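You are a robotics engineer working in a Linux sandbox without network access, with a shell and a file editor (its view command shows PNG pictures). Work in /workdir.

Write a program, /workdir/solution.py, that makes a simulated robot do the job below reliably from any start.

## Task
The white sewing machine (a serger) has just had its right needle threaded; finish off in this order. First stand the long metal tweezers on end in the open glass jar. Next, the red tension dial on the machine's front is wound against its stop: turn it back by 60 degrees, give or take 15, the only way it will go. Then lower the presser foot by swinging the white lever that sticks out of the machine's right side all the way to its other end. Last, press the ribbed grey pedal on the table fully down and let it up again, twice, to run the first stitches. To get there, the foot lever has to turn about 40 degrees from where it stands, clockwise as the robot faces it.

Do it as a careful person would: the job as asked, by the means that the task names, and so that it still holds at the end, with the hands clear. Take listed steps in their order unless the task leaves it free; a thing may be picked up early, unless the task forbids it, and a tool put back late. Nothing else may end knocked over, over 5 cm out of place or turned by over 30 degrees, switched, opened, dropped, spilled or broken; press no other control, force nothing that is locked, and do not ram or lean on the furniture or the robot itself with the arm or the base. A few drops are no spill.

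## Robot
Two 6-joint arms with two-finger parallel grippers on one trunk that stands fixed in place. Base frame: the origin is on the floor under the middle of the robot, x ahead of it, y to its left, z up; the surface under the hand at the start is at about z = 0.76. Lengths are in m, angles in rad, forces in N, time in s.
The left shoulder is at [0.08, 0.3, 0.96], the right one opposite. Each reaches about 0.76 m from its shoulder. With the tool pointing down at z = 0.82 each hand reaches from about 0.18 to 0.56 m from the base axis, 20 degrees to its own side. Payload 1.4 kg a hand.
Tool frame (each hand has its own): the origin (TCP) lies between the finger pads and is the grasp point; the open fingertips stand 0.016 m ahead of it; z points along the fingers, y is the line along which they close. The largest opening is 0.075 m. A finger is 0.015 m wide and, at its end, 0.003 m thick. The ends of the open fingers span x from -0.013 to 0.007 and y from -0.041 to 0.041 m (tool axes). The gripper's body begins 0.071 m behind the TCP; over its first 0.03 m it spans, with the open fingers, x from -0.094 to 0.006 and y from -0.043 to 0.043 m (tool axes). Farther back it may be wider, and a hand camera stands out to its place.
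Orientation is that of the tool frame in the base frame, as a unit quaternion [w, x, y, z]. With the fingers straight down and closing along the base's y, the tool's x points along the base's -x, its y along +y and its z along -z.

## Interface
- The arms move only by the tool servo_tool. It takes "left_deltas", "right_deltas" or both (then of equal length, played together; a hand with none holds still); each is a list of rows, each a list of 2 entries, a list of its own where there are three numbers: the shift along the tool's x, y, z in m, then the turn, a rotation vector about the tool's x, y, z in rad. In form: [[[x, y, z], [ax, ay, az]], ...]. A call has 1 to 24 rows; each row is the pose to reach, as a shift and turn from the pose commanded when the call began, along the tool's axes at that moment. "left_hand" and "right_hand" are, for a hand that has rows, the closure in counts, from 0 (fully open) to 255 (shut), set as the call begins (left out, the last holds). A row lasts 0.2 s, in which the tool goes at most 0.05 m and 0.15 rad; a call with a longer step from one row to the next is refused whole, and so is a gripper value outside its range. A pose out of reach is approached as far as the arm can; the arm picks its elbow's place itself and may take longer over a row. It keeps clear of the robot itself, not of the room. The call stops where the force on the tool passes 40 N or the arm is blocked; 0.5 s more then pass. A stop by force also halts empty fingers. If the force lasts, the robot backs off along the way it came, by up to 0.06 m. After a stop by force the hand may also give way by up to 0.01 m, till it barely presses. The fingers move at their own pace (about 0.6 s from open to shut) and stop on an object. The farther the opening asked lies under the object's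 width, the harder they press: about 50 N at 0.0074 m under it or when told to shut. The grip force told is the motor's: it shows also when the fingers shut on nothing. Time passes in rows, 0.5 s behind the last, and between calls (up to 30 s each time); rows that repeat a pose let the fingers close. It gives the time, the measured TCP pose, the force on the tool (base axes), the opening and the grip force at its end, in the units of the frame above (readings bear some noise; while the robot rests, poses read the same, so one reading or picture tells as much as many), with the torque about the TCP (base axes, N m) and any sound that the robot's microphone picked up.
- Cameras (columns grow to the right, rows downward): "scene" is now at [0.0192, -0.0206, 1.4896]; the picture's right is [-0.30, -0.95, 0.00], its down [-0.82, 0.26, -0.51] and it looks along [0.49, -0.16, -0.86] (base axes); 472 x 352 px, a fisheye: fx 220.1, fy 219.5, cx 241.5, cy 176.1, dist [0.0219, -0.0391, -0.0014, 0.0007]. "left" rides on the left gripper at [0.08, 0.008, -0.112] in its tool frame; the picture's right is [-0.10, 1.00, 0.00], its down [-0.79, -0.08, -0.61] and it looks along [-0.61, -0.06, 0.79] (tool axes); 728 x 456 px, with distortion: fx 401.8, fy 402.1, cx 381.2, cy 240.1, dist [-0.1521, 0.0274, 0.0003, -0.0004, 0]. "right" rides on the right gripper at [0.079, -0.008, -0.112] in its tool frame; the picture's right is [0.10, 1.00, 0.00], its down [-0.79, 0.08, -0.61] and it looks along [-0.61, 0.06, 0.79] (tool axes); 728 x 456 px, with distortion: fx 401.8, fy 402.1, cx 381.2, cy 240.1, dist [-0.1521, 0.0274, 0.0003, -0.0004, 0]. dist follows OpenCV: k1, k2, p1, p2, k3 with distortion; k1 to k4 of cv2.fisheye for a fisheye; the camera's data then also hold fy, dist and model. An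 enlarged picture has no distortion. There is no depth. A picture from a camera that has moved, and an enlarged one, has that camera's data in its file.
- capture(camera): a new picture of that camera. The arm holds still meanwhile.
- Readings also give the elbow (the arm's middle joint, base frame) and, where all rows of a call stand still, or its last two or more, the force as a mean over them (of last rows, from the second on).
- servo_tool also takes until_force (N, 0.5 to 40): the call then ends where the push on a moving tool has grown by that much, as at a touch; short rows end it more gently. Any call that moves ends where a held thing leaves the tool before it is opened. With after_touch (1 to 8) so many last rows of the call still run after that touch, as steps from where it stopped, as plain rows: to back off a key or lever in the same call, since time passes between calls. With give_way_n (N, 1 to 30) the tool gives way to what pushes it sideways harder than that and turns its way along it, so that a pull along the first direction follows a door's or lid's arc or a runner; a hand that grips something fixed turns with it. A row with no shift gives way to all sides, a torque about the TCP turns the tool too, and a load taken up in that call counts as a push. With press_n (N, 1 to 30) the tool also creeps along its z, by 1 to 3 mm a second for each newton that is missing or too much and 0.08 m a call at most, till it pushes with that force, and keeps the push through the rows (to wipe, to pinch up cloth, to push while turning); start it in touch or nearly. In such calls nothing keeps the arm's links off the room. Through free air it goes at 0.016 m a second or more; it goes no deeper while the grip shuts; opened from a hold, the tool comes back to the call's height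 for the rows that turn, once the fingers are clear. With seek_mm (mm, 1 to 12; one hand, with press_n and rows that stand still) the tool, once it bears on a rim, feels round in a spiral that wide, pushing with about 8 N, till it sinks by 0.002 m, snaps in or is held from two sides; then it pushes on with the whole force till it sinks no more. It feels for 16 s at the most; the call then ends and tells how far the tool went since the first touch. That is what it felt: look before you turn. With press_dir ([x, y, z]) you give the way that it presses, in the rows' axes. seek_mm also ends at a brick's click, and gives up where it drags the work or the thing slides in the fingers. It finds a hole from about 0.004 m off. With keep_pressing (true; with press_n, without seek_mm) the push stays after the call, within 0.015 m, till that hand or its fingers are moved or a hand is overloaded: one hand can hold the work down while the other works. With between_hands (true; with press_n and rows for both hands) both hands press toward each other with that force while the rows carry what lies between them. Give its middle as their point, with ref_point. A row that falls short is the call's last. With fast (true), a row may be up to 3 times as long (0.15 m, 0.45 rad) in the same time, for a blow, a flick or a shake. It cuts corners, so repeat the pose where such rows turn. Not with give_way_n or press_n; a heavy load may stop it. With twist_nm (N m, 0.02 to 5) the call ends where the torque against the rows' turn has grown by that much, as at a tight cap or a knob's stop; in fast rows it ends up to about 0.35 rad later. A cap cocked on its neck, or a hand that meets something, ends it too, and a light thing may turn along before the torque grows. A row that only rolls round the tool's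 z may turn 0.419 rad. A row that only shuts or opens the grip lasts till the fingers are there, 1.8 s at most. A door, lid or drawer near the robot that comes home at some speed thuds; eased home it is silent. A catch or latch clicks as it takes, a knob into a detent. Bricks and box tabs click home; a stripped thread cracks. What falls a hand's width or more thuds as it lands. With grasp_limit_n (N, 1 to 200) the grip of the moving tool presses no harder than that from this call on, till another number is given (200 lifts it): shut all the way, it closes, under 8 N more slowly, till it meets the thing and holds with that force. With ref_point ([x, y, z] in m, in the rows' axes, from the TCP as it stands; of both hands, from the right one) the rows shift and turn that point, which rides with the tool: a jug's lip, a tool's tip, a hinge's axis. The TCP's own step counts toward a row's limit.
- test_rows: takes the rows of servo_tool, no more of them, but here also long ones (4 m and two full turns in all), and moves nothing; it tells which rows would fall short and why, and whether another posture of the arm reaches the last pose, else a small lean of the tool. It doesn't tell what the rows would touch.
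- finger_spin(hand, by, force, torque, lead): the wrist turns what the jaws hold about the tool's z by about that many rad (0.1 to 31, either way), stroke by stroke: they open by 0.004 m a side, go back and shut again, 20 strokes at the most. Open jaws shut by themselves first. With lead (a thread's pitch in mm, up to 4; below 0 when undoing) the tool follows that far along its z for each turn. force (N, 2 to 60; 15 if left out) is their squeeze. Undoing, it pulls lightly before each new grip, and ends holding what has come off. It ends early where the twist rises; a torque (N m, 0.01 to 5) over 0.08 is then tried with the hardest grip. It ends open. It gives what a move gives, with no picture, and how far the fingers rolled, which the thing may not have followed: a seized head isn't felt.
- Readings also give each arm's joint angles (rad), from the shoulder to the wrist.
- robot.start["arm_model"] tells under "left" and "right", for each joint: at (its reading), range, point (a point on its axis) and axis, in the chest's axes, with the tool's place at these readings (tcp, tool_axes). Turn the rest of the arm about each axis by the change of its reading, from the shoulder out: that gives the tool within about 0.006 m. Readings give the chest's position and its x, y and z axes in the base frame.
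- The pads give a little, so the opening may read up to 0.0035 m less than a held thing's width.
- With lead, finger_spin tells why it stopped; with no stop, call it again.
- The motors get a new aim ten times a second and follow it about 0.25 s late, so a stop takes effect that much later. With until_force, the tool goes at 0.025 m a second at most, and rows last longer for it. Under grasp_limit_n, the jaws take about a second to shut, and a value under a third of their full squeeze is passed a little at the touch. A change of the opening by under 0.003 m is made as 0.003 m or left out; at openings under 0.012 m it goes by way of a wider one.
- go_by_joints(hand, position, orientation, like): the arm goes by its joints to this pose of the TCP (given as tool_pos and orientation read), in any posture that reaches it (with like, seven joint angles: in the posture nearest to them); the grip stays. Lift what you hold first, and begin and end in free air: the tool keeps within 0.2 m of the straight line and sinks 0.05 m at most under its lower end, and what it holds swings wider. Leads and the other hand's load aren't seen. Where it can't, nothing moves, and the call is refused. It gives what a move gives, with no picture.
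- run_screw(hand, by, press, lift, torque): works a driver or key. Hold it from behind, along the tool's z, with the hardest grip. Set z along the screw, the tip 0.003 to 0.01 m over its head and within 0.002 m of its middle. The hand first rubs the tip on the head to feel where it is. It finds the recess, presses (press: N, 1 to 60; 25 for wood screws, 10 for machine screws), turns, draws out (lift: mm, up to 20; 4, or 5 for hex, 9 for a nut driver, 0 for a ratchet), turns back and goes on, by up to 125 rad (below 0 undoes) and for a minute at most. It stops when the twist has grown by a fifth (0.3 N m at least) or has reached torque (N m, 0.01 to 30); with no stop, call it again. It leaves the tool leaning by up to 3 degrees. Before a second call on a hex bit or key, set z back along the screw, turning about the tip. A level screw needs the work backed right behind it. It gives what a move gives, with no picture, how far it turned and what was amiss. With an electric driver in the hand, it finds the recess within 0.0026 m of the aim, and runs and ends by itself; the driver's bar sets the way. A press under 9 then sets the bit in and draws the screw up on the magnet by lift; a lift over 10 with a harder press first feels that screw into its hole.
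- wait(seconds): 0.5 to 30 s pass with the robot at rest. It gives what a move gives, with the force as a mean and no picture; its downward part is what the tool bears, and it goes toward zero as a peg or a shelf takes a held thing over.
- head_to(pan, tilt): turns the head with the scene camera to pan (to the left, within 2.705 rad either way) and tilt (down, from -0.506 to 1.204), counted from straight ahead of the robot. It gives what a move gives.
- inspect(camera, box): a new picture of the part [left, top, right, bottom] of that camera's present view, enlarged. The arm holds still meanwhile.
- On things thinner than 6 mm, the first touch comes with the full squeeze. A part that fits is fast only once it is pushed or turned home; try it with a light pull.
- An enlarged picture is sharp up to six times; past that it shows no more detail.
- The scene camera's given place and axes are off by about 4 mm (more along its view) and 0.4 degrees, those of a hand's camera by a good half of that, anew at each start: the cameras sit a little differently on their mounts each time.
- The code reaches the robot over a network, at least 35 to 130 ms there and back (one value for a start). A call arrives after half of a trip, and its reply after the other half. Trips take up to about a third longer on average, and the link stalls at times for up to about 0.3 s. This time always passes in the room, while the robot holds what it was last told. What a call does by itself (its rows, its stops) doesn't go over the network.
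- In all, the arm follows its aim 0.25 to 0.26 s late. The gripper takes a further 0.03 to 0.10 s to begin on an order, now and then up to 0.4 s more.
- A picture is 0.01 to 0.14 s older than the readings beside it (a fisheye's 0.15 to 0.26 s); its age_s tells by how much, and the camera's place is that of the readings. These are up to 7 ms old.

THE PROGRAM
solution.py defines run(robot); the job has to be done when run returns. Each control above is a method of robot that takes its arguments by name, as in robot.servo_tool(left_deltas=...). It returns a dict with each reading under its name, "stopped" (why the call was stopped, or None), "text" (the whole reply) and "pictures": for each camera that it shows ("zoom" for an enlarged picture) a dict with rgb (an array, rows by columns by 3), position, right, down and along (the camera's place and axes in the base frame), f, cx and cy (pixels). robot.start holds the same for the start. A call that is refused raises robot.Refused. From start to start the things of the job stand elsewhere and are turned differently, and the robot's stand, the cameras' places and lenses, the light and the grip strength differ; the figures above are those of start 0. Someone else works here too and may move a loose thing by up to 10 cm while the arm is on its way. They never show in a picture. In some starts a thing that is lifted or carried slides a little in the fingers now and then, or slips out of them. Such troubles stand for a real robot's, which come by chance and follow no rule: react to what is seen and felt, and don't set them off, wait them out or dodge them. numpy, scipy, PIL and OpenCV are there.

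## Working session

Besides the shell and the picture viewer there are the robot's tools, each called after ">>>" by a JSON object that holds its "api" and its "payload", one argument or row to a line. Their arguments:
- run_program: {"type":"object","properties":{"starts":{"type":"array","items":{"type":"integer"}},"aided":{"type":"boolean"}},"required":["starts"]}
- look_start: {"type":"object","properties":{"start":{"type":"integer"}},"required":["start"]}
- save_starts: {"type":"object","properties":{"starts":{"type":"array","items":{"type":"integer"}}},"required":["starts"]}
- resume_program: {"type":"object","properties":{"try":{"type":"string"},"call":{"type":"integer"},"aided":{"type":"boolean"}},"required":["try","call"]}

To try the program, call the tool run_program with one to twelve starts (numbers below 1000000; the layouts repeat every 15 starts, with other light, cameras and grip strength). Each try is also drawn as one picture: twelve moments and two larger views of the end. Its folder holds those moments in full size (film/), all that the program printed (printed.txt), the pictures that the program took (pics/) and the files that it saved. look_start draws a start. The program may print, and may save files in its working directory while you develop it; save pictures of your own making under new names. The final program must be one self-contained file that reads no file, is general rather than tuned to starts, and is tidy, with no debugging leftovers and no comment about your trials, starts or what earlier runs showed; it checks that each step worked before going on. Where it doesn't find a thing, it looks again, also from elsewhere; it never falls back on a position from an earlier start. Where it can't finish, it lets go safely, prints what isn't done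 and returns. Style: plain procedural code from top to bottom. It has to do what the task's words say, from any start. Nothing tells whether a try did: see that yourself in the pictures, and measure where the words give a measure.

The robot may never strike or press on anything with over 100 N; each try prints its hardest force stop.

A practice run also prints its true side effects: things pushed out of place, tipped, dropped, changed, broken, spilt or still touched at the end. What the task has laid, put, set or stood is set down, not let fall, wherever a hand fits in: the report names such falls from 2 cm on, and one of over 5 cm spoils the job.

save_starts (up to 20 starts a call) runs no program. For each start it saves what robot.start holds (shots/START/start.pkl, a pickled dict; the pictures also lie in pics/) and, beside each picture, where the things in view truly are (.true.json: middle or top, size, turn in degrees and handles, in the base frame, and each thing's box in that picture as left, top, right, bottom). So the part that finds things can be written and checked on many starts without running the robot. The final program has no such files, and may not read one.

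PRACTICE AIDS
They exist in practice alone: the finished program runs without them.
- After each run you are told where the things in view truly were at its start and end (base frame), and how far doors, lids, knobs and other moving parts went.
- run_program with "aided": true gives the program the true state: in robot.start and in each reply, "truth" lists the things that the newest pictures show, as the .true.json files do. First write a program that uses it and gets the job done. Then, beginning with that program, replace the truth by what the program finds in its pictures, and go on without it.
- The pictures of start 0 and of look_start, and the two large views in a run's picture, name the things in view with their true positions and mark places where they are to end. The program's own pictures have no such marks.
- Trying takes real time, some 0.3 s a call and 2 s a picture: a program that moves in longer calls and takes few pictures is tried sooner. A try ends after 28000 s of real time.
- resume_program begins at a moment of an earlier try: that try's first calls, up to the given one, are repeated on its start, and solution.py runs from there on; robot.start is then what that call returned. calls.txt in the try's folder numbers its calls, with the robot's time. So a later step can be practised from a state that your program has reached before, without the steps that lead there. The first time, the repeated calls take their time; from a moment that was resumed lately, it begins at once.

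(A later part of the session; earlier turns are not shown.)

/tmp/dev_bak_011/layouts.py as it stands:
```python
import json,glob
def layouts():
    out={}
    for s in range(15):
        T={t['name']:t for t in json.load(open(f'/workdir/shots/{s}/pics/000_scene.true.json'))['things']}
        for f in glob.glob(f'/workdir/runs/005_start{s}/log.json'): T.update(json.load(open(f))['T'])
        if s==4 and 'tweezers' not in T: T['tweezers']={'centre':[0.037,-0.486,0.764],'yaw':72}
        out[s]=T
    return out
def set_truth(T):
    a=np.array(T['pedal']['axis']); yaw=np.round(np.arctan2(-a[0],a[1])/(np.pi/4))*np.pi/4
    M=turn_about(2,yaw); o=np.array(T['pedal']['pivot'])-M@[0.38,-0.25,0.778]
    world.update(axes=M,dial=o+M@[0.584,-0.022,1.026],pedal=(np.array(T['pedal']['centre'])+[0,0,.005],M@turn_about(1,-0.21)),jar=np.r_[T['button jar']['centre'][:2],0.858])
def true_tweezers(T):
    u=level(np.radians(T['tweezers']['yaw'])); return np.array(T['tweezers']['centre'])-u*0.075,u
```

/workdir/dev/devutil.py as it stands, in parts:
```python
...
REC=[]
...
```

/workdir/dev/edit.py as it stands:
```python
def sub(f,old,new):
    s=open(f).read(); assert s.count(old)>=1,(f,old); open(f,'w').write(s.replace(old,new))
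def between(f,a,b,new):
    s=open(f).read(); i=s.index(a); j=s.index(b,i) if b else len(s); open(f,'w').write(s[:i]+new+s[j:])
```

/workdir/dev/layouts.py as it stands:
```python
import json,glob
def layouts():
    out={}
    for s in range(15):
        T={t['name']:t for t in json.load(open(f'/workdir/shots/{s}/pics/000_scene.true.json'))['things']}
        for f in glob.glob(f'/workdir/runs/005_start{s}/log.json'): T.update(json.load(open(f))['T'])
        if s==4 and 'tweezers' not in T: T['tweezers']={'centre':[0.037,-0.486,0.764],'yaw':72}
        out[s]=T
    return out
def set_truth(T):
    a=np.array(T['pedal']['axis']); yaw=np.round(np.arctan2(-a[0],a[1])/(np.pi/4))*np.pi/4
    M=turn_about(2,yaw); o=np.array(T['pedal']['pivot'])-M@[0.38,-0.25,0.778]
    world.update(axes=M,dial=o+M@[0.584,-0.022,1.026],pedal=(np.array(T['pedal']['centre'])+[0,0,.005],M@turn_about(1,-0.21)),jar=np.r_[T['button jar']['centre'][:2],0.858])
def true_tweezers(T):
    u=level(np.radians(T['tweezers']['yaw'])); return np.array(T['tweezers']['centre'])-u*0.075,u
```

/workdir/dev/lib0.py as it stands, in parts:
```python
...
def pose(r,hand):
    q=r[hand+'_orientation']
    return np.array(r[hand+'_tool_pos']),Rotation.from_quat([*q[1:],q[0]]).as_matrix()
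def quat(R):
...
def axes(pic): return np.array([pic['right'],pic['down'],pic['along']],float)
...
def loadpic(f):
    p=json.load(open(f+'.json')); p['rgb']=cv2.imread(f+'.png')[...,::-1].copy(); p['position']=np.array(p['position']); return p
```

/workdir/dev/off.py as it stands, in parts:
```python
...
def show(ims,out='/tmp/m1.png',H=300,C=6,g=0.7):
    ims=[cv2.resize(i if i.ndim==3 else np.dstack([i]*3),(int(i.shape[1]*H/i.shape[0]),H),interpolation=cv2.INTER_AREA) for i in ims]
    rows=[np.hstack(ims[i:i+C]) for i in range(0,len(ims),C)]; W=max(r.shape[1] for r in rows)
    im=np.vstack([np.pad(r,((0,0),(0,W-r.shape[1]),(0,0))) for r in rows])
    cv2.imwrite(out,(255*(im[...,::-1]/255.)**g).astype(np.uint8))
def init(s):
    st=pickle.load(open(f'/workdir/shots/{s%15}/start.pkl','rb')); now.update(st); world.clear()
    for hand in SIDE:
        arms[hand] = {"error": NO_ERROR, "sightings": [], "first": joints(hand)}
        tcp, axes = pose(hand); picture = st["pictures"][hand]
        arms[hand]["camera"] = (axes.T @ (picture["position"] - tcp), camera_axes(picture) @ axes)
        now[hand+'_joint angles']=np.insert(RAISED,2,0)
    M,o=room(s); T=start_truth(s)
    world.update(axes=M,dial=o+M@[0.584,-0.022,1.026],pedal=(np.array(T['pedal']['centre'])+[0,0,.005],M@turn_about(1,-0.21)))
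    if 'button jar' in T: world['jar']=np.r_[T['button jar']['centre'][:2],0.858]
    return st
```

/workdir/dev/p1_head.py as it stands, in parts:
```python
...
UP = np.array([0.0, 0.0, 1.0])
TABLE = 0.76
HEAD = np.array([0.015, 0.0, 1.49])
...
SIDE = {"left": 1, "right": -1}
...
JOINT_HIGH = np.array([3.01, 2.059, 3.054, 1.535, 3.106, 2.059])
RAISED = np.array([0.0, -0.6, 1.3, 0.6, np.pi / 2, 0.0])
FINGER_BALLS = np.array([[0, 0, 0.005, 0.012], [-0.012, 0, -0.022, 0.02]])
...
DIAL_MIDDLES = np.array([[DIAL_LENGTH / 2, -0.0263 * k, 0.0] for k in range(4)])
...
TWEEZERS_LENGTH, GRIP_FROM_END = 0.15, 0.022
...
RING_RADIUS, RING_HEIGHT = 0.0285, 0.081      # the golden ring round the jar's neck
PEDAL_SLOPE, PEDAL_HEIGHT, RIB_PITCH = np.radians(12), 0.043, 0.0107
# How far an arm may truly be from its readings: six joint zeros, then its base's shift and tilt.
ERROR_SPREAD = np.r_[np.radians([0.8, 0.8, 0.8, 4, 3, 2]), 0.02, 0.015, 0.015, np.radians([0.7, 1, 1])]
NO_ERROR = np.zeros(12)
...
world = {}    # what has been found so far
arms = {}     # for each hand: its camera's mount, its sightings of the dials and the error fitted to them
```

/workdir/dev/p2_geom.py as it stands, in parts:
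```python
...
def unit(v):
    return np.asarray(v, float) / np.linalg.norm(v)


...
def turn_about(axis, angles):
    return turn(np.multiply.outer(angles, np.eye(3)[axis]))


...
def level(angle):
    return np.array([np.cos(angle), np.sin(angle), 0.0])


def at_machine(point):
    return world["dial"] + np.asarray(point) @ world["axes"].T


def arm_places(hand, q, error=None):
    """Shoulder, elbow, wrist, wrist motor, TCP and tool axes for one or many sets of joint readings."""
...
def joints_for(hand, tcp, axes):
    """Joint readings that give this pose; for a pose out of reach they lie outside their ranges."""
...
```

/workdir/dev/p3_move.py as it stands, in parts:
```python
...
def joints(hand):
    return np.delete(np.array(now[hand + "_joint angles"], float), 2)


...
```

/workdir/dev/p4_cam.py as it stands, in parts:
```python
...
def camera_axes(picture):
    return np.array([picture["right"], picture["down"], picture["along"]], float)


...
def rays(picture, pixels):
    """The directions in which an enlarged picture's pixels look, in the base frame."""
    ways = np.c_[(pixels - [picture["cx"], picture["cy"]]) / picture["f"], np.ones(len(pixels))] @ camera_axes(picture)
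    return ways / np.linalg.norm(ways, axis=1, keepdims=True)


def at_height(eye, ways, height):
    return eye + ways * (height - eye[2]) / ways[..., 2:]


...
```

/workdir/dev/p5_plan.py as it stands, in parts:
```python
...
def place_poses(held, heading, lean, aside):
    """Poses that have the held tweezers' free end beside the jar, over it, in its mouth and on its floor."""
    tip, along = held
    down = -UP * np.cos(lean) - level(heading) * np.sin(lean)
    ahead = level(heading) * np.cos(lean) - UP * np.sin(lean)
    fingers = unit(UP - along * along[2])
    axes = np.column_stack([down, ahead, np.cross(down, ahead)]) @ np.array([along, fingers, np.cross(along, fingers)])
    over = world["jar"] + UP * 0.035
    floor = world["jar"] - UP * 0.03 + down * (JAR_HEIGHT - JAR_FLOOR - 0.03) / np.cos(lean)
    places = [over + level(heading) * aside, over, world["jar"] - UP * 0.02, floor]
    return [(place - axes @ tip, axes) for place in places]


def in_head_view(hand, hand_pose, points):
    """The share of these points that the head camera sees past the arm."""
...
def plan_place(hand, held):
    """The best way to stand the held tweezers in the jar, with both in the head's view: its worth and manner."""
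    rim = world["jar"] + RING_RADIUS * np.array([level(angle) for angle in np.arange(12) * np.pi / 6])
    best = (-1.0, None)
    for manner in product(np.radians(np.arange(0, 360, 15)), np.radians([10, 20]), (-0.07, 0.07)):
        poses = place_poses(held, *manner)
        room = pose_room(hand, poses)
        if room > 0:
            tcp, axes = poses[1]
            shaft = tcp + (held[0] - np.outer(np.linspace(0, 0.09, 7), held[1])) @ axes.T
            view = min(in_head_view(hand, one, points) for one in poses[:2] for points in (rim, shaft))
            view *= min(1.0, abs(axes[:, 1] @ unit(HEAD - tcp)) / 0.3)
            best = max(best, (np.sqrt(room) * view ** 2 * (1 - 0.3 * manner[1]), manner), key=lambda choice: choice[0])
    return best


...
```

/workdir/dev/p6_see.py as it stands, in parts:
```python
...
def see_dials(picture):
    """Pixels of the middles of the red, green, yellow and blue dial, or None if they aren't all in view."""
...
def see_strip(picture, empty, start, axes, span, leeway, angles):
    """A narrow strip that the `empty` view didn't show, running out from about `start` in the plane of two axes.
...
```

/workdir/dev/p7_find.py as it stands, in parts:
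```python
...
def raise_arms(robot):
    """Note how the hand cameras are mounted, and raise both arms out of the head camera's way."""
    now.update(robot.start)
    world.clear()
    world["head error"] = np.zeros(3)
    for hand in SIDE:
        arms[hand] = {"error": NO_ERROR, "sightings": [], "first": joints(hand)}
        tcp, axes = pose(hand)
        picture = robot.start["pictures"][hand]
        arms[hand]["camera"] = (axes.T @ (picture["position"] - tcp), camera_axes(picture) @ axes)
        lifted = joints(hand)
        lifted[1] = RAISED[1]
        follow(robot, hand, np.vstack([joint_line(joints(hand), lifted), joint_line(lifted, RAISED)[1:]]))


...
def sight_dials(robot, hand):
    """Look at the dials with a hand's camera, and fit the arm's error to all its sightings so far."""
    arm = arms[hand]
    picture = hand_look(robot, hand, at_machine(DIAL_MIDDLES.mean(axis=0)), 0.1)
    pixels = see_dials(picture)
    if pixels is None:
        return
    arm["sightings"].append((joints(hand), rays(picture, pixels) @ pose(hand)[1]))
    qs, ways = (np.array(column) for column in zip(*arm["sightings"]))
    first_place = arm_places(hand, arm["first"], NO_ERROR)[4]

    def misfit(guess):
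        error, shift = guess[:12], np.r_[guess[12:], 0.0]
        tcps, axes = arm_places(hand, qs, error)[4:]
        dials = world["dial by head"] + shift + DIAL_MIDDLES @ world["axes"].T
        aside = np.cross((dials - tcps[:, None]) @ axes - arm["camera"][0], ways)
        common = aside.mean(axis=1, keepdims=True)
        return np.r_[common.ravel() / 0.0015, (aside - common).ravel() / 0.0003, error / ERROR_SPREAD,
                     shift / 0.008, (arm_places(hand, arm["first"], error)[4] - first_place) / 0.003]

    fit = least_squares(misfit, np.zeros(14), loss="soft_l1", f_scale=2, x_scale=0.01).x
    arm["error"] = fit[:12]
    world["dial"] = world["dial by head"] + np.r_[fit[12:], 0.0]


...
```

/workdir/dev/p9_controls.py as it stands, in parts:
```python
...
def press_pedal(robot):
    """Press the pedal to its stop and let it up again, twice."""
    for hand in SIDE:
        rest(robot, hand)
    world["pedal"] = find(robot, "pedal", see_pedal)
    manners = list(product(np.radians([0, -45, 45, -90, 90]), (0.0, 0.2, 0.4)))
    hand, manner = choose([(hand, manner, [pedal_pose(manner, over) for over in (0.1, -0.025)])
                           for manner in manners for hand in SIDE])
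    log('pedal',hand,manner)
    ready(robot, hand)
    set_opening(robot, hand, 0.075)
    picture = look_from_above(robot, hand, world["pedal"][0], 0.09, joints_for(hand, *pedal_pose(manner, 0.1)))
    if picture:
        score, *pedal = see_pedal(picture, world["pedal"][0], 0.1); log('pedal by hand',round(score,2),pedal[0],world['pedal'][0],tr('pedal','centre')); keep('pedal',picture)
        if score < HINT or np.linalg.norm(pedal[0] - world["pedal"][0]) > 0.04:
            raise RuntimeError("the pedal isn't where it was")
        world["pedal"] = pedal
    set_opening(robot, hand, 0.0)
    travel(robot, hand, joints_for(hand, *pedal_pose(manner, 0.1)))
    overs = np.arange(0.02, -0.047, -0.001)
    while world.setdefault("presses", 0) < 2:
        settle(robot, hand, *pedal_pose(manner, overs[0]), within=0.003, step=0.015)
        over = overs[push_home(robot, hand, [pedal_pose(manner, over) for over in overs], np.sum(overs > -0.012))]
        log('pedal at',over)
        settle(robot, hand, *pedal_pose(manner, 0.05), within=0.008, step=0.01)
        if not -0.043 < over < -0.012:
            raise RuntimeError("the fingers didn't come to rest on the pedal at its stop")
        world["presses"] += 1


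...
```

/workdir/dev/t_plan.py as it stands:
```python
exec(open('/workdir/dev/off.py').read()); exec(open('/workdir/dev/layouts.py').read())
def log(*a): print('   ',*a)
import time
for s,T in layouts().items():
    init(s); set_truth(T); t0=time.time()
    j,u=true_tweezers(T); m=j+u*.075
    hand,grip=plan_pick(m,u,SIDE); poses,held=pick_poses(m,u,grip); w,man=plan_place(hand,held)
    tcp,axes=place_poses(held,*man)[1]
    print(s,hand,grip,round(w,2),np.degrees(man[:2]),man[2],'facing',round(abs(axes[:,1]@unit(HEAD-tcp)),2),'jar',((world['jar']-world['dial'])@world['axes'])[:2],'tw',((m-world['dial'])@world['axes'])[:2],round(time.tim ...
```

```bash
cd /workdir; cat > dev/mkcal.py <<'E'
exec(open('/workdir/dev/off.py').read()); exec(open('/workdir/dev/layouts.py').read())
def log(*a): pass
import os,re
LAY=layouts()
try: D=pickle.load(open('/workdir/dev/cal.pkl','rb'))
except Exception: D={}
for r in sorted(glob.glob('/workdir/runs/01[2-9]_start*')):
    name=os.path.basename(r)
    if name in D or not os.path.exists(r+'/REC.pkl'): continue
    s=int(r.split('start')[1]); init(s); T=LAY[s%15]; set_truth(T); true=dict(world)
    R=pickle.load(open(r+'/REC.pkl','rb')); w=R[0]['world']
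    files=sorted(glob.glob(r+'/pics/*.json')); obs=[]; first={}
    def q_of(hand,p):
        place,turned=arms[hand]['camera']; A=camera_axes(p).T@turned; U,_,V=np.linalg.svd(A); A=U@V
        return joints_for(hand,np.array(p['position'])-A@place,A),A
    last=None
    for f in files:
        cam=f.split('_')[-1][:-5]; n=int(os.path.basename(f)[:3]) if os.path.basename(f)[3]=='_' else -1
        if cam in SIDE and n==0: first[cam]=q_of(cam,json.load(open(f)))[0]
        if cam in SIDE: last=(cam,json.load(open(f)))
        elif cam=='scene': last=None
        elif last:
            hand,wide=last; p=loadpic(f[:-5]); q,A=q_of(hand,wide); pos=np.array(p['position']); al=np.array(p['along'])
            ang=lambda x: np.degrees(np.arccos(unit(x-pos)@al))
            px=see_dials(p)
            if px is not None and ang(at_machine(DIAL_MIDDLES.mean(0)))<12 and np.linalg.norm(true['dial']-pos)>0.2: obs.append(dict(kind='dials',n=n,hand=hand,q=q,rays=rays(p,px)@A)); continue
            for kind,c,see,h,re_ in (('jar',true['jar'],see_jar,RING_HEIGHT,0.08),('pedal',true['pedal'][0],see_pedal,PEDAL_HEIGHT,0.1),('tweezers',np.array(T['tweezers']['centre']),see_tweezers,0.007,0.13)):
                if ang(c)<13:
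                    sc,m,*_=see(p,c,re_); m=np.r_[m[:2],TABLE+h]
                    if sc>0.25: obs.append(dict(kind=kind,n=n,hand=hand,q=q,rays=unit(m-pos)[None]@A,score=sc,true=np.r_[c[:2],TABLE+h]))
                    break
    tips=[dict(name=e['name'],hand=e['hand'],pose=e['pose'],line=e['line'],held=e['held']) for e in R if 'line' in e]
    D[name]=dict(s=s,true=true,world=w,obs=obs,first=first,camera={h:arms[h]['camera'] for h in SIDE},tips=tips)
    print(name,[(o['kind'][0]+o['hand'][0]+(str(round(o.get('score',0),2)) if 'score' in o else '')) for o in obs],flush=True)
    pickle.dump(D,open('/workdir/dev/cal.pkl','wb'))
E
python3 dev/mkcal.py 2>&1 | tail -30
```

```text
012_start18 []
012_start24 []
012_start28 ['jl0.88']
012_start4 []
013_start17 ['tr0.57']
013_start37 []
013_start42 ['jl0.72']
014_start19 []
014_start20 []
014_start21 ['jr0.85', 'jl0.77', 'jl0.77', 'jl0.75', 'tr0.28', 'pr0.45', 'pr0.56', 'pr0.56', 'jl0.74', 'tr0.27', 'jl0.74', 'pr0.44', 'pr0.51', 'pr0.57', 'pr0.52', 'pr0.65', 'jl0.74', 'jl0.78', 'pr0.47', 'jr0.66', 'jl0.78', 'jl0.76', 'pr0.46', 'pr0.53', 'pr0.62', 'pr0.64', 'jl0.73', 'jl0.68', 'tr0.27', 'pr0.46', 'pr0.53', 'pr0.58', 'jl0.74', 'tr0.25', 'jl0.77', 'pr0.44']
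014_start43 ['tl0.36']
015_start30 []
015_start31 []
015_start32 []
015_start33 ['jr0.66']
015_start36 ['tr0.82']
015_start38 []
015_start40 []
015_start44 []
```

```bash
cd /workdir; cat runs/015_start40/pics/091_zoom.json; echo; rm dev/cal.pkl; python3 - <<'E'
import sys; sys.path.insert(0,'/workdir/dev')
from edit import *
sub('/workdir/dev/mkcal.py',"ang=lambda x: np.degrees(np.arccos(unit(x-pos)@al))","ang=lambda x: np.degrees(np.arccos(unit(x-pos)@rays(p,np.array([p['rgb'].shape[1::-1]])/2)[0]))")
sub('/workdir/dev/mkcal.py',"        if cam in SIDE and n==0","        if s==21 and n>200: break\n        if cam in SIDE and n==0")
E
python3 dev/mkcal.py 2>&1 | tail -30 | cut -c1-200
```

```text
{"position": [0.2752, -0.3792, 1.0665], "right": [0.0496, -0.1463, 0.988], "down": [-0.867, -0.4975, -0.0301], "along": [0.4959, -0.8551, -0.1515], "f": 665.9, "cx": 317.8, "cy": 426.4, "age_s": 0.124}
012_start18 ['dr', 'dr', 'dr', 'dr', 'dr', 'dr', 'dr']
012_start24 ['dr', 'dr', 'dr', 'dr', 'dr', 'dr', 'dr']
012_start28 ['dl', 'dl', 'dl', 'dl', 'dl', 'dl', 'dl', 'jl0.88', 'dr', 'dr', 'dr', 'dr', 'dr', 'dr', 'dr']
012_start4 ['dr', 'dr', 'dr', 'dr', 'dr', 'dr', 'dr']
013_start17 ['dr', 'dr', 'dr', 'dr', 'dr', 'dr', 'dr', 'jr0.49', 'tr0.88']
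013_start37 ['dr', 'dr', 'dr', 'dr', 'dr', 'dr', 'dr', 'jr0.55', 'tr0.78']
013_start42 ['dl', 'dl', 'dl', 'dl', 'dl', 'dl', 'dl', 'jl0.79', 'tl0.95']
014_start19 ['dr', 'dr', 'dr', 'dr', 'dr', 'dr', 'dr', 'jr0.44', 'tr0.71']
014_start20 ['dr', 'dr', 'dr', 'dr', 'dr', 'dr', 'dr', 'jr0.38', 'tr0.76', 'dl', 'dl', 'dl', 'dl', 'dl', 'dl', 'dl']
014_start21 ['dr', 'dr', 'dr', 'dr', 'dr', 'jr0.85', 'dl', 'jl0.77', 'jl0.77', 'jl0.75', 'tr0.28', 'dl', 'pr0.56', 'pr0.56', 'jr0.35', 'jl0.74', 'tr0.27', 'jl0.74', 'pr0.51', 'pr0.57', 'pr0.52']
014_start43 ['dl', 'dl', 'dl', 'dl', 'dl', 'dl', 'dl', 'jl0.7', 'tl0.78']
015_start30 ['dr', 'dr', 'dr', 'dr', 'dr', 'dr', 'dr', 'jr0.3', 'tr0.74', 'pr0.95']
015_start31 ['dr', 'dr', 'dr', 'dr', 'dr', 'dr', 'dr', 'jr0.37', 'tr0.87', 'pr0.9']
015_start32 ['dr', 'dr', 'dr', 'dr', 'dr', 'dr', 'dr', 'jr0.67', 'tr0.91', 'pr0.79']
015_start33 ['dr', 'dr', 'dr', 'dr', 'dr', 'dr', 'dr', 'jr0.66', 'tr0.74', 'pr0.92']
015_start36 ['dr', 'dr', 'dr', 'dr', 'dr', 'dr', 'dr', 'jr0.62', 'tr0.82', 'pr0.75']
015_start38 ['dr', 'dr', 'dr', 'dr', 'dr', 'dr', 'dr', 'jr0.62', 'tr0.86', 'pr0.93']
015_start40 ['dr', 'dr', 'dr', 'dr', 'dr', 'dr', 'dr', 'tr0.91', 'pr0.91']
015_start44 ['dr', 'dr', 'dr', 'dr', 'dr', 'dr', 'dr', 'jr0.64', 'tr0.89', 'pr0.93']
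```

```bash
cd /workdir; cat > dev/t_cal.py <<'E'
exec(open('/workdir/dev/off.py').read())
D=pickle.load(open('/workdir/dev/cal.pkl','rb'))
def fit(d,hand,truth=False,first_sd=0.003,shift_sd=0.008,spread=ERROR_SPREAD,common_sd=0.0015,extra=()):
    obs=[o for o in d['obs'] if o['hand']==hand and o['kind']=='dials'][:7]; w=d['true'] if truth else d['world']
    qs=np.array([o['q'] for o in obs]); ways=np.array([o['rays'] for o in obs]); place=d['camera'][hand][0]; first=d['first'][hand]
    fp=arm_places(hand,first,NO_ERROR)[4]; dial=w['dial' if truth else 'dial by head']
    def mis(g):
        e,sh=g[:12],np.r_[g[12:],0]
        t,A=arm_places(hand,qs,e)[4:]
        a=np.cross((dial+sh+DIAL_MIDDLES@w['axes'].T-t[:,None])@A-place,ways); c=a.mean(1,keepdims=True)
        r=[c.ravel()/common_sd,(a-c).ravel()/.0003,e/spread,sh/(0.0005 if truth else shift_sd),(arm_places(hand,first,e)[4]-fp)/first_sd]
        for q,ray,pt,sd in extra:
            t,A=arm_places(hand,q,e)[4:]; r.append(np.cross((pt-t)@A-place,ray)/sd)
        return np.concatenate(r)
    s=least_squares(mis,np.zeros(14),loss='soft_l1',f_scale=2,x_scale=0.01)
    return s.x[:12],np.linalg.norm(s.fun[:len(obs)*3].reshape(-1,3),axis=1)*common_sd*1000,arm_places(hand,first,s.x[:12])[4]-fp,dial+np.r_[s.x[12:],0]
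def loc(d,o,e):
    t,A=arm_places(o['hand'],o['q'],e)[4:]; return at_height(t+A@d['camera'][o['hand']][0],A@o['rays'][0],o['true'][2])
if __name__=='__main__':
  np.set_printoptions(precision=1)
  for n,d in D.items():
    if n<'013' or n=='014_start21': continue
    hand=d['obs'][0]['hand']; others=[o for o in d['obs'] if o['hand']==hand and o['kind']!='dials']
    e,res,f,dl=fit(d,hand); print(n,hand,'res',res,'first',f*1000,[(o['kind'][0],((loc(d,o,e)-o['true'])[:2]*1000).round(0).tolist()) for o in others])
    e2,res,f,dl=fit(d,hand,True,first_sd=1,extra=[(o['q'],o['rays'][0],o['true'],0.003) for o in others])
    print('    est ',np.degrees(e[:6]),e[6:9]*1000,np.degrees(e[9:]),'\n    true',np.degrees(e2[:6]),e2[6:9]*1000,np.degrees(e2[9:]),'first',f*1000,[(o['kind'][0],((loc(d,o,e2)-o['true'])[:2]*1000).round(0).tolist()) for o in others])
E
python3 dev/t_cal.py
```

```text
013_start17 right res [3.2 1.8 2.4 3.7 2.5 1.7 3.4] first [ 0.6  0.5 -2. ] [('j', [-2.0, 11.0]), ('t', [-2.0, 4.0])]
    est  [ 0.   0.5  0.8 -5.1  1.9 -5.2] [-15.    5.9  11.4] [2.6 0.7 0. ] 
    true [ 0.3  0.5  0.7 -5.1  1.9 -4.4] [-12.9   3.1   0.2] [ 1.9 -0.4  0.5] first [ 4.6  1.6 -6.3] [('j', [-2.0, 6.0]), ('t', [3.0, 1.0])]
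013_start37 right res [0.7 2.2 5.5 5.  1.6 3.3 3.3] first [ 0.9 -0.5  0.9] [('j', [0.0, -2.0]), ('t', [1.0, -3.0])]
    est  [ 0.2  1.2 -0.3  5.6  0.5 -2.3] [23.9 -1.   0.8] [ 0.2 -0.1  0.4] 
    true [ 0.2  1.2 -0.3  5.5  0.5 -2.6] [24.1  0.1  2.5] [0.4 0.2 0.3] first [ 0.9 -0.2  1. ] [('j', [1.0, -1.0]), ('t', [1.0, -2.0])]
013_start42 left res [2.2 3.1 2.1 3.7 2.2 2.4 0.9] first [-0.1  0.1  1.7] [('j', [-1.0, 2.0]), ('t', [-9.0, 7.0])]
    est  [ 0.1  0.5  1.   0.3 -1.8  0.1] [6.  6.4 2. ] [ 0.4 -1.  -0.2] 
    true [-0.1  0.2  1.1  0.3 -1.7 -0.3] [3.4 3.5 1.2] [ 0.3 -0.7  0.2] first [-3.3  0.6  0.6] [('j', [-1.0, 2.0]), ('t', [-8.0, 5.0])]
014_start19 right res [ 3.6  2.3  3.5  8.4  2.1  2.4 17.8] first [-0.6  0.1  1.6] [('j', [-4.0, 3.0]), ('t', [1.0, -4.0])]
    est  [ 0.2  0.7 -0.8 -1.5  1.4  1.9] [-12.9  -0.8  -8. ] [ 0.4 -1.9  0.3] 
    true [ 0.2  0.7 -0.8 -1.4  1.5  2.6] [-6.5 -1.1 -0.2] [ 0.8 -0.8  0.3] first [4.  0.4 2.7] [('j', [0.0, 4.0]), ('t', [4.0, -3.0])]
014_start20 right res [2.6 2.7 4.5 4.4 1.1 0.7 1.9] first [-0.6  0.  -1.1] [('j', [-2.0, 5.0]), ('t', [-2.0, 1.0])]
    est  [ 0.1 -0.3  0.3  2.9 -0.3 -0.5] [14.2  1.4  0. ] [-0.4  0.8  0.2] 
    true [ 0.1 -0.2  0.3  2.9 -0.3 -0.1] [13.9  1.7 -4.1] [-0.3  0.2  0.1] first [-0.3  0.3 -3.1] [('j', [-1.0, 4.0]), ('t', [-0.0, 1.0])]
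014_start43 left res [2.  0.5 1.8 0.4 1.2 1.3 0.8] first [0.2 0.2 1.3] [('j', [1.0, -4.0]), ('t', [2.0, -4.0])]
    est  [-0.4 -0.1  0.1  1.  -1.6 -1.9] [ 4.1 -2.1 -2.2] [-0.1 -0.4  0.6] 
    true [-0.3 -0.   0.1  1.  -1.7 -1.3] [ 5.5  0.6 -0.2] [ 0.4 -0.2  0.4] first [0.8 1.1 1.4] [('j', [1.0, -1.0]), ('t', [0.0, -1.0])]
015_start30 right res [1.  6.4 5.4 1.2 0.9 3.6 1.9] first [-0.  -0.1  1.6] [('j', [-2.0, 0.0]), ('t', [-3.0, -12.0]), ('p', [-5.0, 1.0])]
    est  [ 0.   1.  -0.1  3.7 -3.  -0.5] [15.1 -8.4  0.1] [-0.3 -0.6  0. ] 
    true [-0.1  0.9 -0.2  3.8 -3.1 -0.8] [17.7 -8.3  5. ] [-0.1  0.3 -0.2] first [ 2.  -2.2  2.9] [('j', [2.0, 2.0]), ('t', [-2.0, -12.0]), ('p', [-3.0, -0.0])]
015_start31 right res [2.2 2.7 2.5 1.4 0.7 2.6 2.2] first [ 0.4 -0.4  0.6] [('j', [0.0, -3.0]), ('t', [-3.0, -1.0]), ('p', [-0.0, -5.0])]
    est  [ 0.1  0.6  0.1 -2.1  1.8  3. ] [-7.3  0.9  4. ] [ 0.1 -0.3  0.1] 
    true [ 0.2  0.6  0.1 -2.1  1.8  3. ] [-5.6  2.8  4.8] [ 0.1 -0.2  0.2] first [2.  2.5 0.9] [('j', [1.0, -0.0]), ('t', [-2.0, 1.0]), ('p', [1.0, -2.0])]
015_start32 right res [4.  2.7 2.9 1.  3.9 6.1 1.9] first [0.5 0.3 0. ] [('j', [-3.0, -2.0]), ('t', [-5.0, -4.0]), ('p', [-2.0, -2.0])]
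    est  [ 0.3 -0.1  1.  -4.4  1.8 -2.3] [-13.    2.2   5.1] [ 0.3 -0.2  0.5] 
    true [ 0.4 -0.1  1.  -4.4  1.8 -2.9] [-6.8  0.9 10. ] [0.8 0.5 0.6] first [5.7 0.6 1.6] [('j', [2.0, 0.0]), ('t', [-0.0, -2.0]), ('p', [3.0, -0.0])]
015_start33 right res [2.4 4.9 3.9 4.6 2.9 1.5 2.1] first [ 0.8 -0.4  0.1] [('j', [2.0, 3.0]), ('t', [0.0, -3.0]), ('p', [-2.0, -4.0])]
    est  [ 0.2  0.9  0.3 -1.8  0.3 -0.3] [-4.2 -2.6  6.6] [-0.  -0.1  0.4] 
    true [ 0.1  0.9  0.3 -1.8  0.3 -0.6] [-3.5 -0.9  3.4] [ 0.2 -0.3  0.2] first [ 1.8 -0.6 -1.8] [('j', [4.0, 4.0]), ('t', [2.0, -2.0]), ('p', [-2.0, -4.0])]
015_start36 right res [1.3 1.5 1.3 1.7 0.7 2.7 0.7] first [ 0.2  0.  -0.2] [('j', [-1.0, 4.0]), ('t', [2.0, -1.0]), ('p', [-2.0, -2.0])]
    est  [ 0.3  0.2  0.9 -4.8  1.4  1.5] [-14.7  -2.    6.1] [ 0.8 -0.2  0.4] 
    true [ 0.3  0.1  1.  -4.8  1.4  1.5] [-14.2  -1.6   1.1] [ 0.7 -0.6  0.5] first [ 1.3  1.2 -2.5] [('j', [-1.0, 3.0]), ('t', [2.0, -2.0]), ('p', [-1.0, -0.0])]
015_start38 right res [2.1 2.8 5.2 0.9 1.1 5.  3.3] first [-0.4  0.3  1.2] [('j', [-2.0, 2.0]), ('t', [-4.0, 0.0]), ('p', [-3.0, -1.0])]
    est  [ 0.1 -0.  -0.1 -0.3  0.7  0.1] [-3.   1.3 -1.9] [-0.6 -0.5  0.2] 
    true [ 0.2 -0.1 -0.2 -0.3  0.7 -0.2] [ 1.2 -1.6  0.7] [-0.4 -0.1  0.3] first [ 3.4 -1.4  1.8] [('j', [1.0, 1.0]), ('t', [-1.0, -1.0]), ('p', [0.0, -2.0])]
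015_start40 right res [3.9 2.8 0.8 4.6 3.5 2.7 3.2] first [ 1.   2.  -0.5] [('t', [-21.0, -10.0]), ('p', [-11.0, -9.0])]
    est  [ 0.4 -0.   0.5  4.4 -1.   4.1] [  2.3 -23.5  -0.2] [ 0.4 -0.6  0.6] 
    true [ 0.1 -0.1  0.3  4.5 -1.   3.6] [ 17.7 -10.8  -9.4] [ 0.2 -1.5  0.2] first [14.6 12.2 -5.8] [('t', [-3.0, 0.0]), ('p', [2.0, 1.0])]
015_start44 right res [2.3 3.8 1.4 2.7 1.9 3.9 2. ] first [ 1.  -0.5 -0.4] [('j', [-1.0, 2.0]), ('t', [-0.0, -4.0]), ('p', [0.0, -1.0])]
    est  [ 0.2 -0.1  0.   1.   0.3  2.9] [ 5.9 -4.8  1.1] [0.3 0.5 0.3] 
    true [ 0.  -0.2  0.1  1.   0.3  2.7] [ 7.7 -2.2 -0.2] [0.5 0.4 0. ] first [ 2.6  0.1 -1.2] [('j', [2.0, 3.0]), ('t', [2.0, -3.0]), ('p', [1.0, -1.0])]
```

```bash
cd /workdir; cat > /tmp/a.py <<'E'
src=open('/workdir/dev/t_cal.py').read().replace("__name__=='__main__'","0"); exec(src)
np.set_printoptions(precision=2)
for s in range(15):
    st=pickle.load(open(f'/workdir/shots/{s}/start.pkl','rb'))
    print(s,[ (np.round(st[h+'_tool_pos'],2).tolist(),np.round(np.delete(st[h+'_joint angles'],2),2).tolist()) for h in SIDE])
HOME=np.array([0,0.46,1.62,1.06,np.pi/2,0])
np.set_printoptions(precision=1)
for n,d in D.items():
    if n<'013' or n=='014_start21': continue
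    hand=d['obs'][0]['hand']; others=[o for o in d['obs'] if o['hand']==hand and o['kind']!='dials']
    e2,res,f,dl=fit(d,hand,True,first_sd=1,extra=[(o['q'],o['rays'][0],o['true'],0.003) for o in others])
    print(n,d['s']%15,hand,d['first'][hand],'first',f*1000,'home',(arm_places(hand,HOME,e2)[4]-arm_places(hand,HOME,NO_ERROR)[4])*1000)
E
python3 /tmp/a.py
```

```text
0 [([0.39, 0.3, 0.89], [0.0, 0.46, 1.61, 1.08, 1.58, -0.0]), ([0.4, -0.3, 0.89], [0.0, 0.46, 1.63, 1.04, 1.58, -0.0])]
1 [([0.4, 0.3, 0.89], [-0.0, 0.46, 1.63, 1.04, 1.58, -0.0]), ([0.4, -0.3, 0.88], [0.0, 0.47, 1.63, 1.05, 1.57, -0.0])]
2 [([0.4, 0.3, 0.89], [0.0, 0.47, 1.63, 1.05, 1.58, -0.0]), ([0.39, -0.3, 0.88], [0.0, 0.47, 1.63, 1.06, 1.58, -0.0])]
3 [([0.4, 0.3, 0.89], [0.0, 0.47, 1.63, 1.05, 1.56, -0.0]), ([0.4, -0.3, 0.88], [-0.0, 0.47, 1.63, 1.05, 1.57, -0.0])]
4 [([0.4, 0.3, 0.89], [-0.0, 0.46, 1.63, 1.04, 1.58, -0.0]), ([0.4, -0.3, 0.88], [0.0, 0.47, 1.63, 1.04, 1.57, -0.0])]
5 [([0.31, 0.3, 0.89], [0.0, 0.14, 2.06, 0.94, 1.58, -0.0]), ([0.3, -0.25, 0.88], [0.19, 0.13, 2.07, 0.93, 1.58, 0.19])]
6 [([0.39, 0.3, 0.89], [-0.0, 0.46, 1.62, 1.06, 1.57, -0.0]), ([0.39, -0.3, 0.88], [-0.0, 0.47, 1.63, 1.06, 1.56, -0.0])]
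7 [([0.4, 0.3, 0.89], [-0.0, 0.46, 1.63, 1.04, 1.58, -0.0]), ([0.4, -0.3, 0.88], [0.0, 0.47, 1.63, 1.04, 1.57, -0.0])]
8 [([0.4, 0.3, 0.89], [0.0, 0.47, 1.63, 1.04, 1.58, -0.0]), ([0.4, -0.3, 0.88], [-0.0, 0.47, 1.63, 1.05, 1.57, -0.0])]
9 [([0.4, 0.3, 0.89], [0.0, 0.47, 1.62, 1.04, 1.56, -0.01]), ([0.4, -0.3, 0.88], [-0.0, 0.47, 1.63, 1.04, 1.56, 0.01])]
10 [([0.39, 0.3, 0.89], [0.0, 0.46, 1.61, 1.08, 1.56, -0.0]), ([0.19, -0.63, 0.88], [-1.08, 0.43, 1.69, 1.03, 1.58, -1.08])]
11 [([0.4, 0.3, 0.89], [-0.0, 0.47, 1.62, 1.04, 1.58, -0.0]), ([0.4, -0.3, 0.88], [-0.0, 0.47, 1.63, 1.04, 1.57, -0.0])]
12 [([0.4, 0.3, 0.88], [0.0, 0.47, 1.63, 1.04, 1.56, -0.0]), ([0.4, -0.3, 0.88], [0.0, 0.47, 1.63, 1.05, 1.58, -0.0])]
13 [([0.4, 0.3, 0.89], [-0.0, 0.47, 1.63, 1.04, 1.58, -0.0]), ([0.3, -0.25, 0.88], [0.19, 0.13, 2.07, 0.93, 1.58, 0.19])]
14 [([0.4, 0.3, 0.89], [0.0, 0.47, 1.63, 1.05, 1.58, -0.0]), ([0.4, -0.3, 0.88], [-0.0, 0.47, 1.63, 1.04, 1.56, -0.0])]
013_start17 2 right [ 0.   0.5  1.6  1.1  1.6 -0. ] first [ 4.6  1.6 -6.3] home [ 4.7  1.4 -6.1]
013_start37 7 right [-0.   0.5  1.6  1.   1.6 -0. ] first [ 0.9 -0.2  1. ] home [ 1.  -0.3  1. ]
013_start42 12 left [-0.   0.5  1.6  1.   1.6 -0. ] first [-3.3  0.6  0.6] home [-3.3  0.6  0.6]
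014_start19 4 right [0.  0.5 1.6 1.  1.6 0. ] first [4.  0.4 2.7] home [3.9 0.3 2.7]
014_start20 5 right [0.2 0.1 2.1 0.9 1.6 0.2] first [-0.3  0.3 -3.1] home [ 0.   3.3 -2.8]
014_start43 13 left [ 0.   0.5  1.6  1.   1.6 -0. ] first [0.8 1.1 1.4] home [0.8 1.1 1.5]
015_start30 0 right [-0.   0.5  1.6  1.   1.6 -0. ] first [ 2.  -2.2  2.9] home [ 2.1 -2.3  3. ]
015_start31 1 right [-0.   0.5  1.6  1.   1.6 -0. ] first [2.  2.5 0.9] home [2.  2.6 0.9]
015_start32 2 right [ 0.   0.5  1.6  1.1  1.6 -0. ] first [5.7 0.6 1.6] home [5.8 0.5 1.7]
015_start33 3 right [-0.   0.5  1.6  1.   1.6 -0. ] first [ 1.8 -0.6 -1.8] home [ 1.9 -0.6 -1.8]
015_start36 6 right [ 0.   0.5  1.6  1.1  1.6 -0. ] first [ 1.3  1.2 -2.5] home [ 1.3  1.1 -2.2]
015_start38 8 right [-0.   0.5  1.6  1.1  1.6 -0. ] first [ 3.4 -1.4  1.8] home [ 3.4 -1.3  1.8]
015_start40 10 right [-1.1  0.4  1.7  1.   1.6 -1.1] first [14.6 12.2 -5.8] home [-0.9 -3.   2.4]
015_start44 14 right [ 0.   0.5  1.6  1.   1.6 -0. ] first [ 2.6  0.1 -1.2] home [ 2.7  0.1 -1.2]
```

```bash
cd /workdir; cat > /tmp/a.py <<'E'
src=open('/workdir/dev/t_cal.py').read().replace("__name__=='__main__'","0").replace("first=d['first'][hand]","first=HOME").replace("loss='soft_l1',f_scale=2","loss=LOSS,f_scale=FS"); exec(src)
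HOME=np.array([0,0.46,1.62,1.06,np.pi/2,0])
def tiperr(d,hand,e,e0):
    pass
for LOSS,FS,kw in [('soft_l1',2,{}),('cauchy',2,{}),('cauchy',3,{}),('cauchy',2,dict(common_sd=0.002)),('cauchy',2,dict(common_sd=0.002,shift_sd=0.005)),('cauchy',2,dict(common_sd=0.002,shift_sd=0.005,first_sd=0.002)),
   ('cauchy',2,dict(common_sd=0.002,shift_sd=0.005,first_sd=0.002,spread=np.r_[np.radians([0.8, 0.8, 0.8, 4, 3, 3]), 0.02, 0.015, 0.015, np.radians([0.4, 0.5, 0.5])])),
   ('cauchy',2,dict(common_sd=0.002,shift_sd=0.005,first_sd=0.002,spread=np.r_[np.radians([0.4, 0.8, 0.8, 4, 3, 3]), 0.03, 0.02, 0.02, np.radians([0.2, 0.2, 0.2])])),
   ('soft_l1',1,dict(common_sd=0.002,shift_sd=0.005,first_sd=0.002,spread=np.r_[np.radians([0.4, 0.8, 0.8, 4, 3, 3]), 0.03, 0.02, 0.02, np.radians([0.3, 0.3, 0.3])]))]:
    E=[];Z=[]
    for n,d in D.items():
        if n<'013' or n=='014_start21': continue
        hand=d['obs'][0]['hand']; others=[o for o in d['obs'] if o['hand']==hand and o['kind']!='dials']
        e,res,f,dl=fit(d,hand,**kw); E+=[np.linalg.norm(loc(d,o,e)-o['true'])*1000 for o in others]
        q=joints_for(hand,np.r_[d['true']['jar'][:2],0.78],turn_about(1,np.pi)) if 0 else None
    print(LOSS,FS,list(kw),'rms',np.sqrt(np.mean(np.square(E))).round(2),'top',np.sort(E)[-4:].round(1))
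ims=[]
for n in ('015_start30','015_start31','014_start20','015_start32'):
    o=[o for o in D[n]['obs'] if o['kind']=='jar'][0]; ims.append(loadpic(f"/workdir/runs/{n}/pics/{o['n']:03d}_zoom")['rgb'])
show(ims,H=330,C=4)
E
python3 /tmp/a.py
```

```text
soft_l1 2 [] rms 5.01 top [ 5.8 11.4 11.8 12.6]
cauchy 2 [] rms 5.1 top [ 6.5 11.1 12.1 13.5]
cauchy 3 [] rms 5.04 top [ 5.7 11.7 12.1 12.5]
cauchy 2 ['common_sd'] rms 4.84 top [ 5.9 10.3 11.5 12.2]
cauchy 2 ['common_sd', 'shift_sd'] rms 4.91 top [ 5.6 10.6 11.8 12.3]
cauchy 2 ['common_sd', 'shift_sd', 'first_sd'] rms 4.78 top [ 5.7 10.3 11.6 11.8]
cauchy 2 ['common_sd', 'shift_sd', 'first_sd', 'spread'] rms 4.66 top [ 5.8  9.6  9.8 10.9]
cauchy 2 ['common_sd', 'shift_sd', 'first_sd', 'spread'] rms 4.69 top [ 6.3  7.2  9.6 11. ]
soft_l1 1 ['common_sd', 'shift_sd', 'first_sd', 'spread'] rms 4.6 top [ 6.2  6.3  9.6 10.9]
```

View /tmp/m1.png

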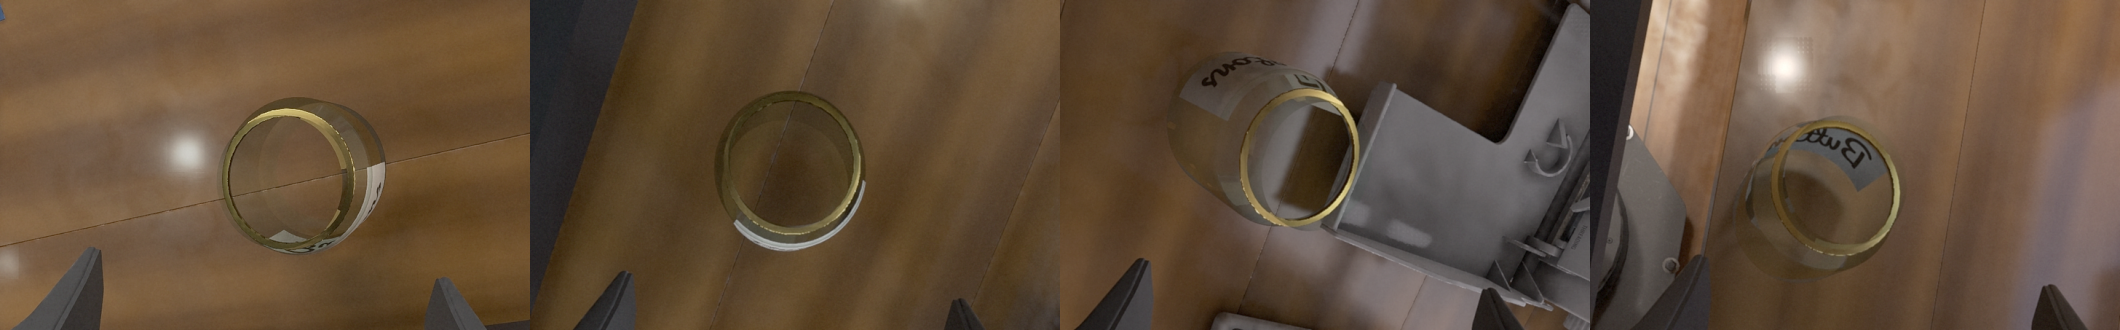

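```bash
cd /workdir/dev
cat > /tmp/ed.py <<'E'
import sys; sys.path.insert(0,'/workdir/dev')
from edit import *
sub('p1_head.py','''RAISED = np.array(''','''HOME = np.array([0.0, 0.46, 1.62, 1.06, np.pi / 2, 0.0])     # the posture in which the TCP's reading is truest
RAISED = np.array(''')
sub('p1_head.py','np.r_[np.radians([0.8, 0.8, 0.8, 4, 3, 2]), 0.02, 0.015, 0.015, np.radians([0.7, 1, 1])]','np.r_[np.radians([0.4, 0.8, 0.8, 4, 3, 3]), 0.03, 0.02, 0.02, np.radians([0.3, 0.3, 0.3])]')
sub('p7_find.py',', "sightings": [], "first": joints(hand)}',', "sightings": []}')
sub('p7_find.py','first_place = arm_places(hand, arm["first"], NO_ERROR)[4]','home = arm_places(hand, HOME, NO_ERROR)[4]')
sub('p7_find.py','common.ravel() / 0.0015','common.ravel() / 0.002')
sub('p7_find.py','shift / 0.008, (arm_places(hand, arm["first"], error)[4] - first_place) / 0.003]','shift / 0.005, (arm_places(hand, HOME, error)[4] - home) / 0.002]')
sub('p7_find.py','loss="soft_l1", f_scale=2, x_scale','loss="soft_l1", x_scale')
sub('p5_plan.py','''    places = [over + level(heading) * aside, over,''','''    places = [over + aside * unit(np.cross(UP, over - HEAD)), over,''')
sub('p5_plan.py','''abs(axes[:, 1] @ unit(HEAD - tcp)) / 0.3)
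''','''abs(axes[:, 1] @ unit(HEAD - tcp)) / 0.4)
            view *= 0.7 ** sum(np.cos(manner[0] - heading) > 0.8 for heading in world["blind headings"])
''')
sub('p7_find.py','''    world["head error"] = np.zeros(3)
''','''    world.update({"head error": np.zeros(3), "blind headings": [], "presses": 0})
''')
sub('p9_controls.py','world.setdefault("presses", 0) < 2','world["presses"] < 2')
sub('off.py','now.update(st); world.clear()','now.update(st); world.clear(); world.update({"head error": np.zeros(3), "blind headings": []})')
E
python3 /tmp/ed.py; cat > /tmp/a.py <<'E'
exec(open('/workdir/dev/off.py').read())
def log(*a): pass
for r in sorted(glob.glob('/workdir/runs/01[45]_start*')):
    R=pickle.load(open(r+'/REC.pkl','rb')); s=int(r.split('start')[1]); init(s); out=r[-11:]
    clean=[e for e in R if e['name']=='end']
    for e in R:
        if e['name'] in('over','mouth'):
            world.update(e['world']); tip,along=e['held']; tcp,axes=e['pose']
            he=world['head error'] if s!=40 else np.array([0.019,0.011,0])
            gripped=tip-along*(TWEEZERS_LENGTH-GRIP_FROM_END); plane=axes@np.column_stack([along,unit(UP-along*along[2])])
            f=lambda p,emp,d=0:see_strip(p,emp,tcp+he+axes@gripped+d,plane,(0.035,0.11),0.015,np.radians(np.arange(-46,100,2)))[0]
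            shaft=tcp+(tip-np.outer(np.linspace(0,0.09,7),along))@axes.T
            out+=f" | {e['name']} {f(e['picture'],e['empty']):.2f} vis {in_head_view(e['hand'],(tcp,axes),shaft):.2f} face {abs(axes[:,1]@unit(HEAD-tcp)):.2f}"
            if clean and s not in(19,20,21,43) and e['name']=='over': out+=f" neg {f(clean[0]['picture'],e['empty']):.2f}"
    print(out)
E
python3 /tmp/a.py; python3 t_plan.py | cut -c1-170 | grep -v '^  '
```

```text
014_start19 | over 0.96 vis 1.00 face 0.53 | mouth 0.98 vis 1.00 face 0.49
014_start20 | over 1.00 vis 1.00 face 0.51 | mouth 0.97 vis 1.00 face 0.48
014_start21 | over 1.00 vis 1.00 face 0.49 | mouth 0.98 vis 0.86 face 0.44
014_start43 | over 0.86 vis 1.00 face 0.50 | mouth 0.91 vis 1.00 face 0.45
015_start30 | over 0.98 vis 1.00 face 0.51 neg 0.12 | mouth 0.96 vis 1.00 face 0.46
015_start31 | over 0.99 vis 1.00 face 0.47 neg 0.19 | mouth 0.96 vis 1.00 face 0.42
015_start32 | over 0.89 vis 1.00 face 0.47 neg 0.10 | mouth 0.57 vis 1.00 face 0.42
015_start33 | over 0.99 vis 1.00 face 0.47 neg 0.14 | mouth 0.95 vis 1.00 face 0.43
015_start36 | over 0.99 vis 1.00 face 0.53 neg 0.14 | mouth 0.99 vis 1.00 face 0.48
015_start38 | over 0.99 vis 1.00 face 0.56 neg 0.30 | mouth 0.99 vis 1.00 face 0.53
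015_start40 | over 0.73 vis 1.00 face 0.38 neg 0.37
015_start44 | over 0.99 vis 1.00 face 0.52 neg 0.11 | mouth 0.97 vis 1.00 face 0.48
0 right (1, -1, 0.35) 0.68 [135.  20.] -0.07 facing 0.51 jar [-0.329  0.175] tw [-0.291 -0.083] 0.5
1 right (-1, 1, 0.05) 0.93 [90. 10.] 0.07 facing 0.46 jar [-0.321  0.004] tw [-0.313 -0.19 ] 0.4
2 right (1, 1, 0.25) 0.95 [90. 10.] -0.07 facing 0.46 jar [-0.428  0.068] tw [-0.383 -0.185] 0.8
3 right (1, 1, 0.25) 0.95 [75. 10.] -0.07 facing 0.47 jar [-0.351  0.048] tw [-0.414 -0.271] 0.4
4 right (1, 1, -0.08) 0.68 [60. 20.] 0.07 facing 0.58 jar [-0.268  0.083] tw [-0.264 -0.246] 0.1
5 right (1, 1, 0.25) 0.95 [90. 10.] -0.07 facing 0.51 jar [-0.239 -0.08 ] tw [-0.45  -0.162] 0.6
6 right (1, -1, 0.35) 0.76 [120.  20.] -0.07 facing 0.52 jar [-0.373  0.181] tw [-0.336 -0.079] 0.4
7 right (1, 1, -0.08) 0.9 [90. 20.] -0.07 facing 0.44 jar [-0.339  0.04 ] tw [-0.315 -0.188] 0.3
8 right (1, 1, -0.08) 0.92 [75. 10.] -0.07 facing 0.59 jar [-0.234 -0.068] tw [-0.327 -0.268] 0.5
9 right (1, 1, -0.08) 0.9 [45. 20.] -0.07 facing 0.47 jar [-0.231 -0.033] tw [-0.282 -0.235] 0.7
10 right (1, 1, 0.25) 0.95 [15. 10.] -0.07 facing 0.52 jar [-0.313  0.14 ] tw [-0.256 -0.145] 0.8
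11 right (1, -1, 0.35) 0.76 [105.  20.] -0.07 facing 0.63 jar [-0.259  0.088] tw [-0.265 -0.074] 0.1
12 left (1, -1, 0.35) 0.76 [240.  20.] 0.07 facing 0.57 jar [-0.285  0.041] tw [-0.38  -0.077] 0.9
13 left (1, 1, 0.25) 0.9 [270.  20.] -0.07 facing 0.42 jar [-0.322 -0.012] tw [-0.323 -0.261] 0.5
14 right (1, -1, 0.35) 0.76 [105.  20.] -0.07 facing 0.43 jar [-0.402 -0.03 ] tw [-0.263 -0.12 ] 0.5
```

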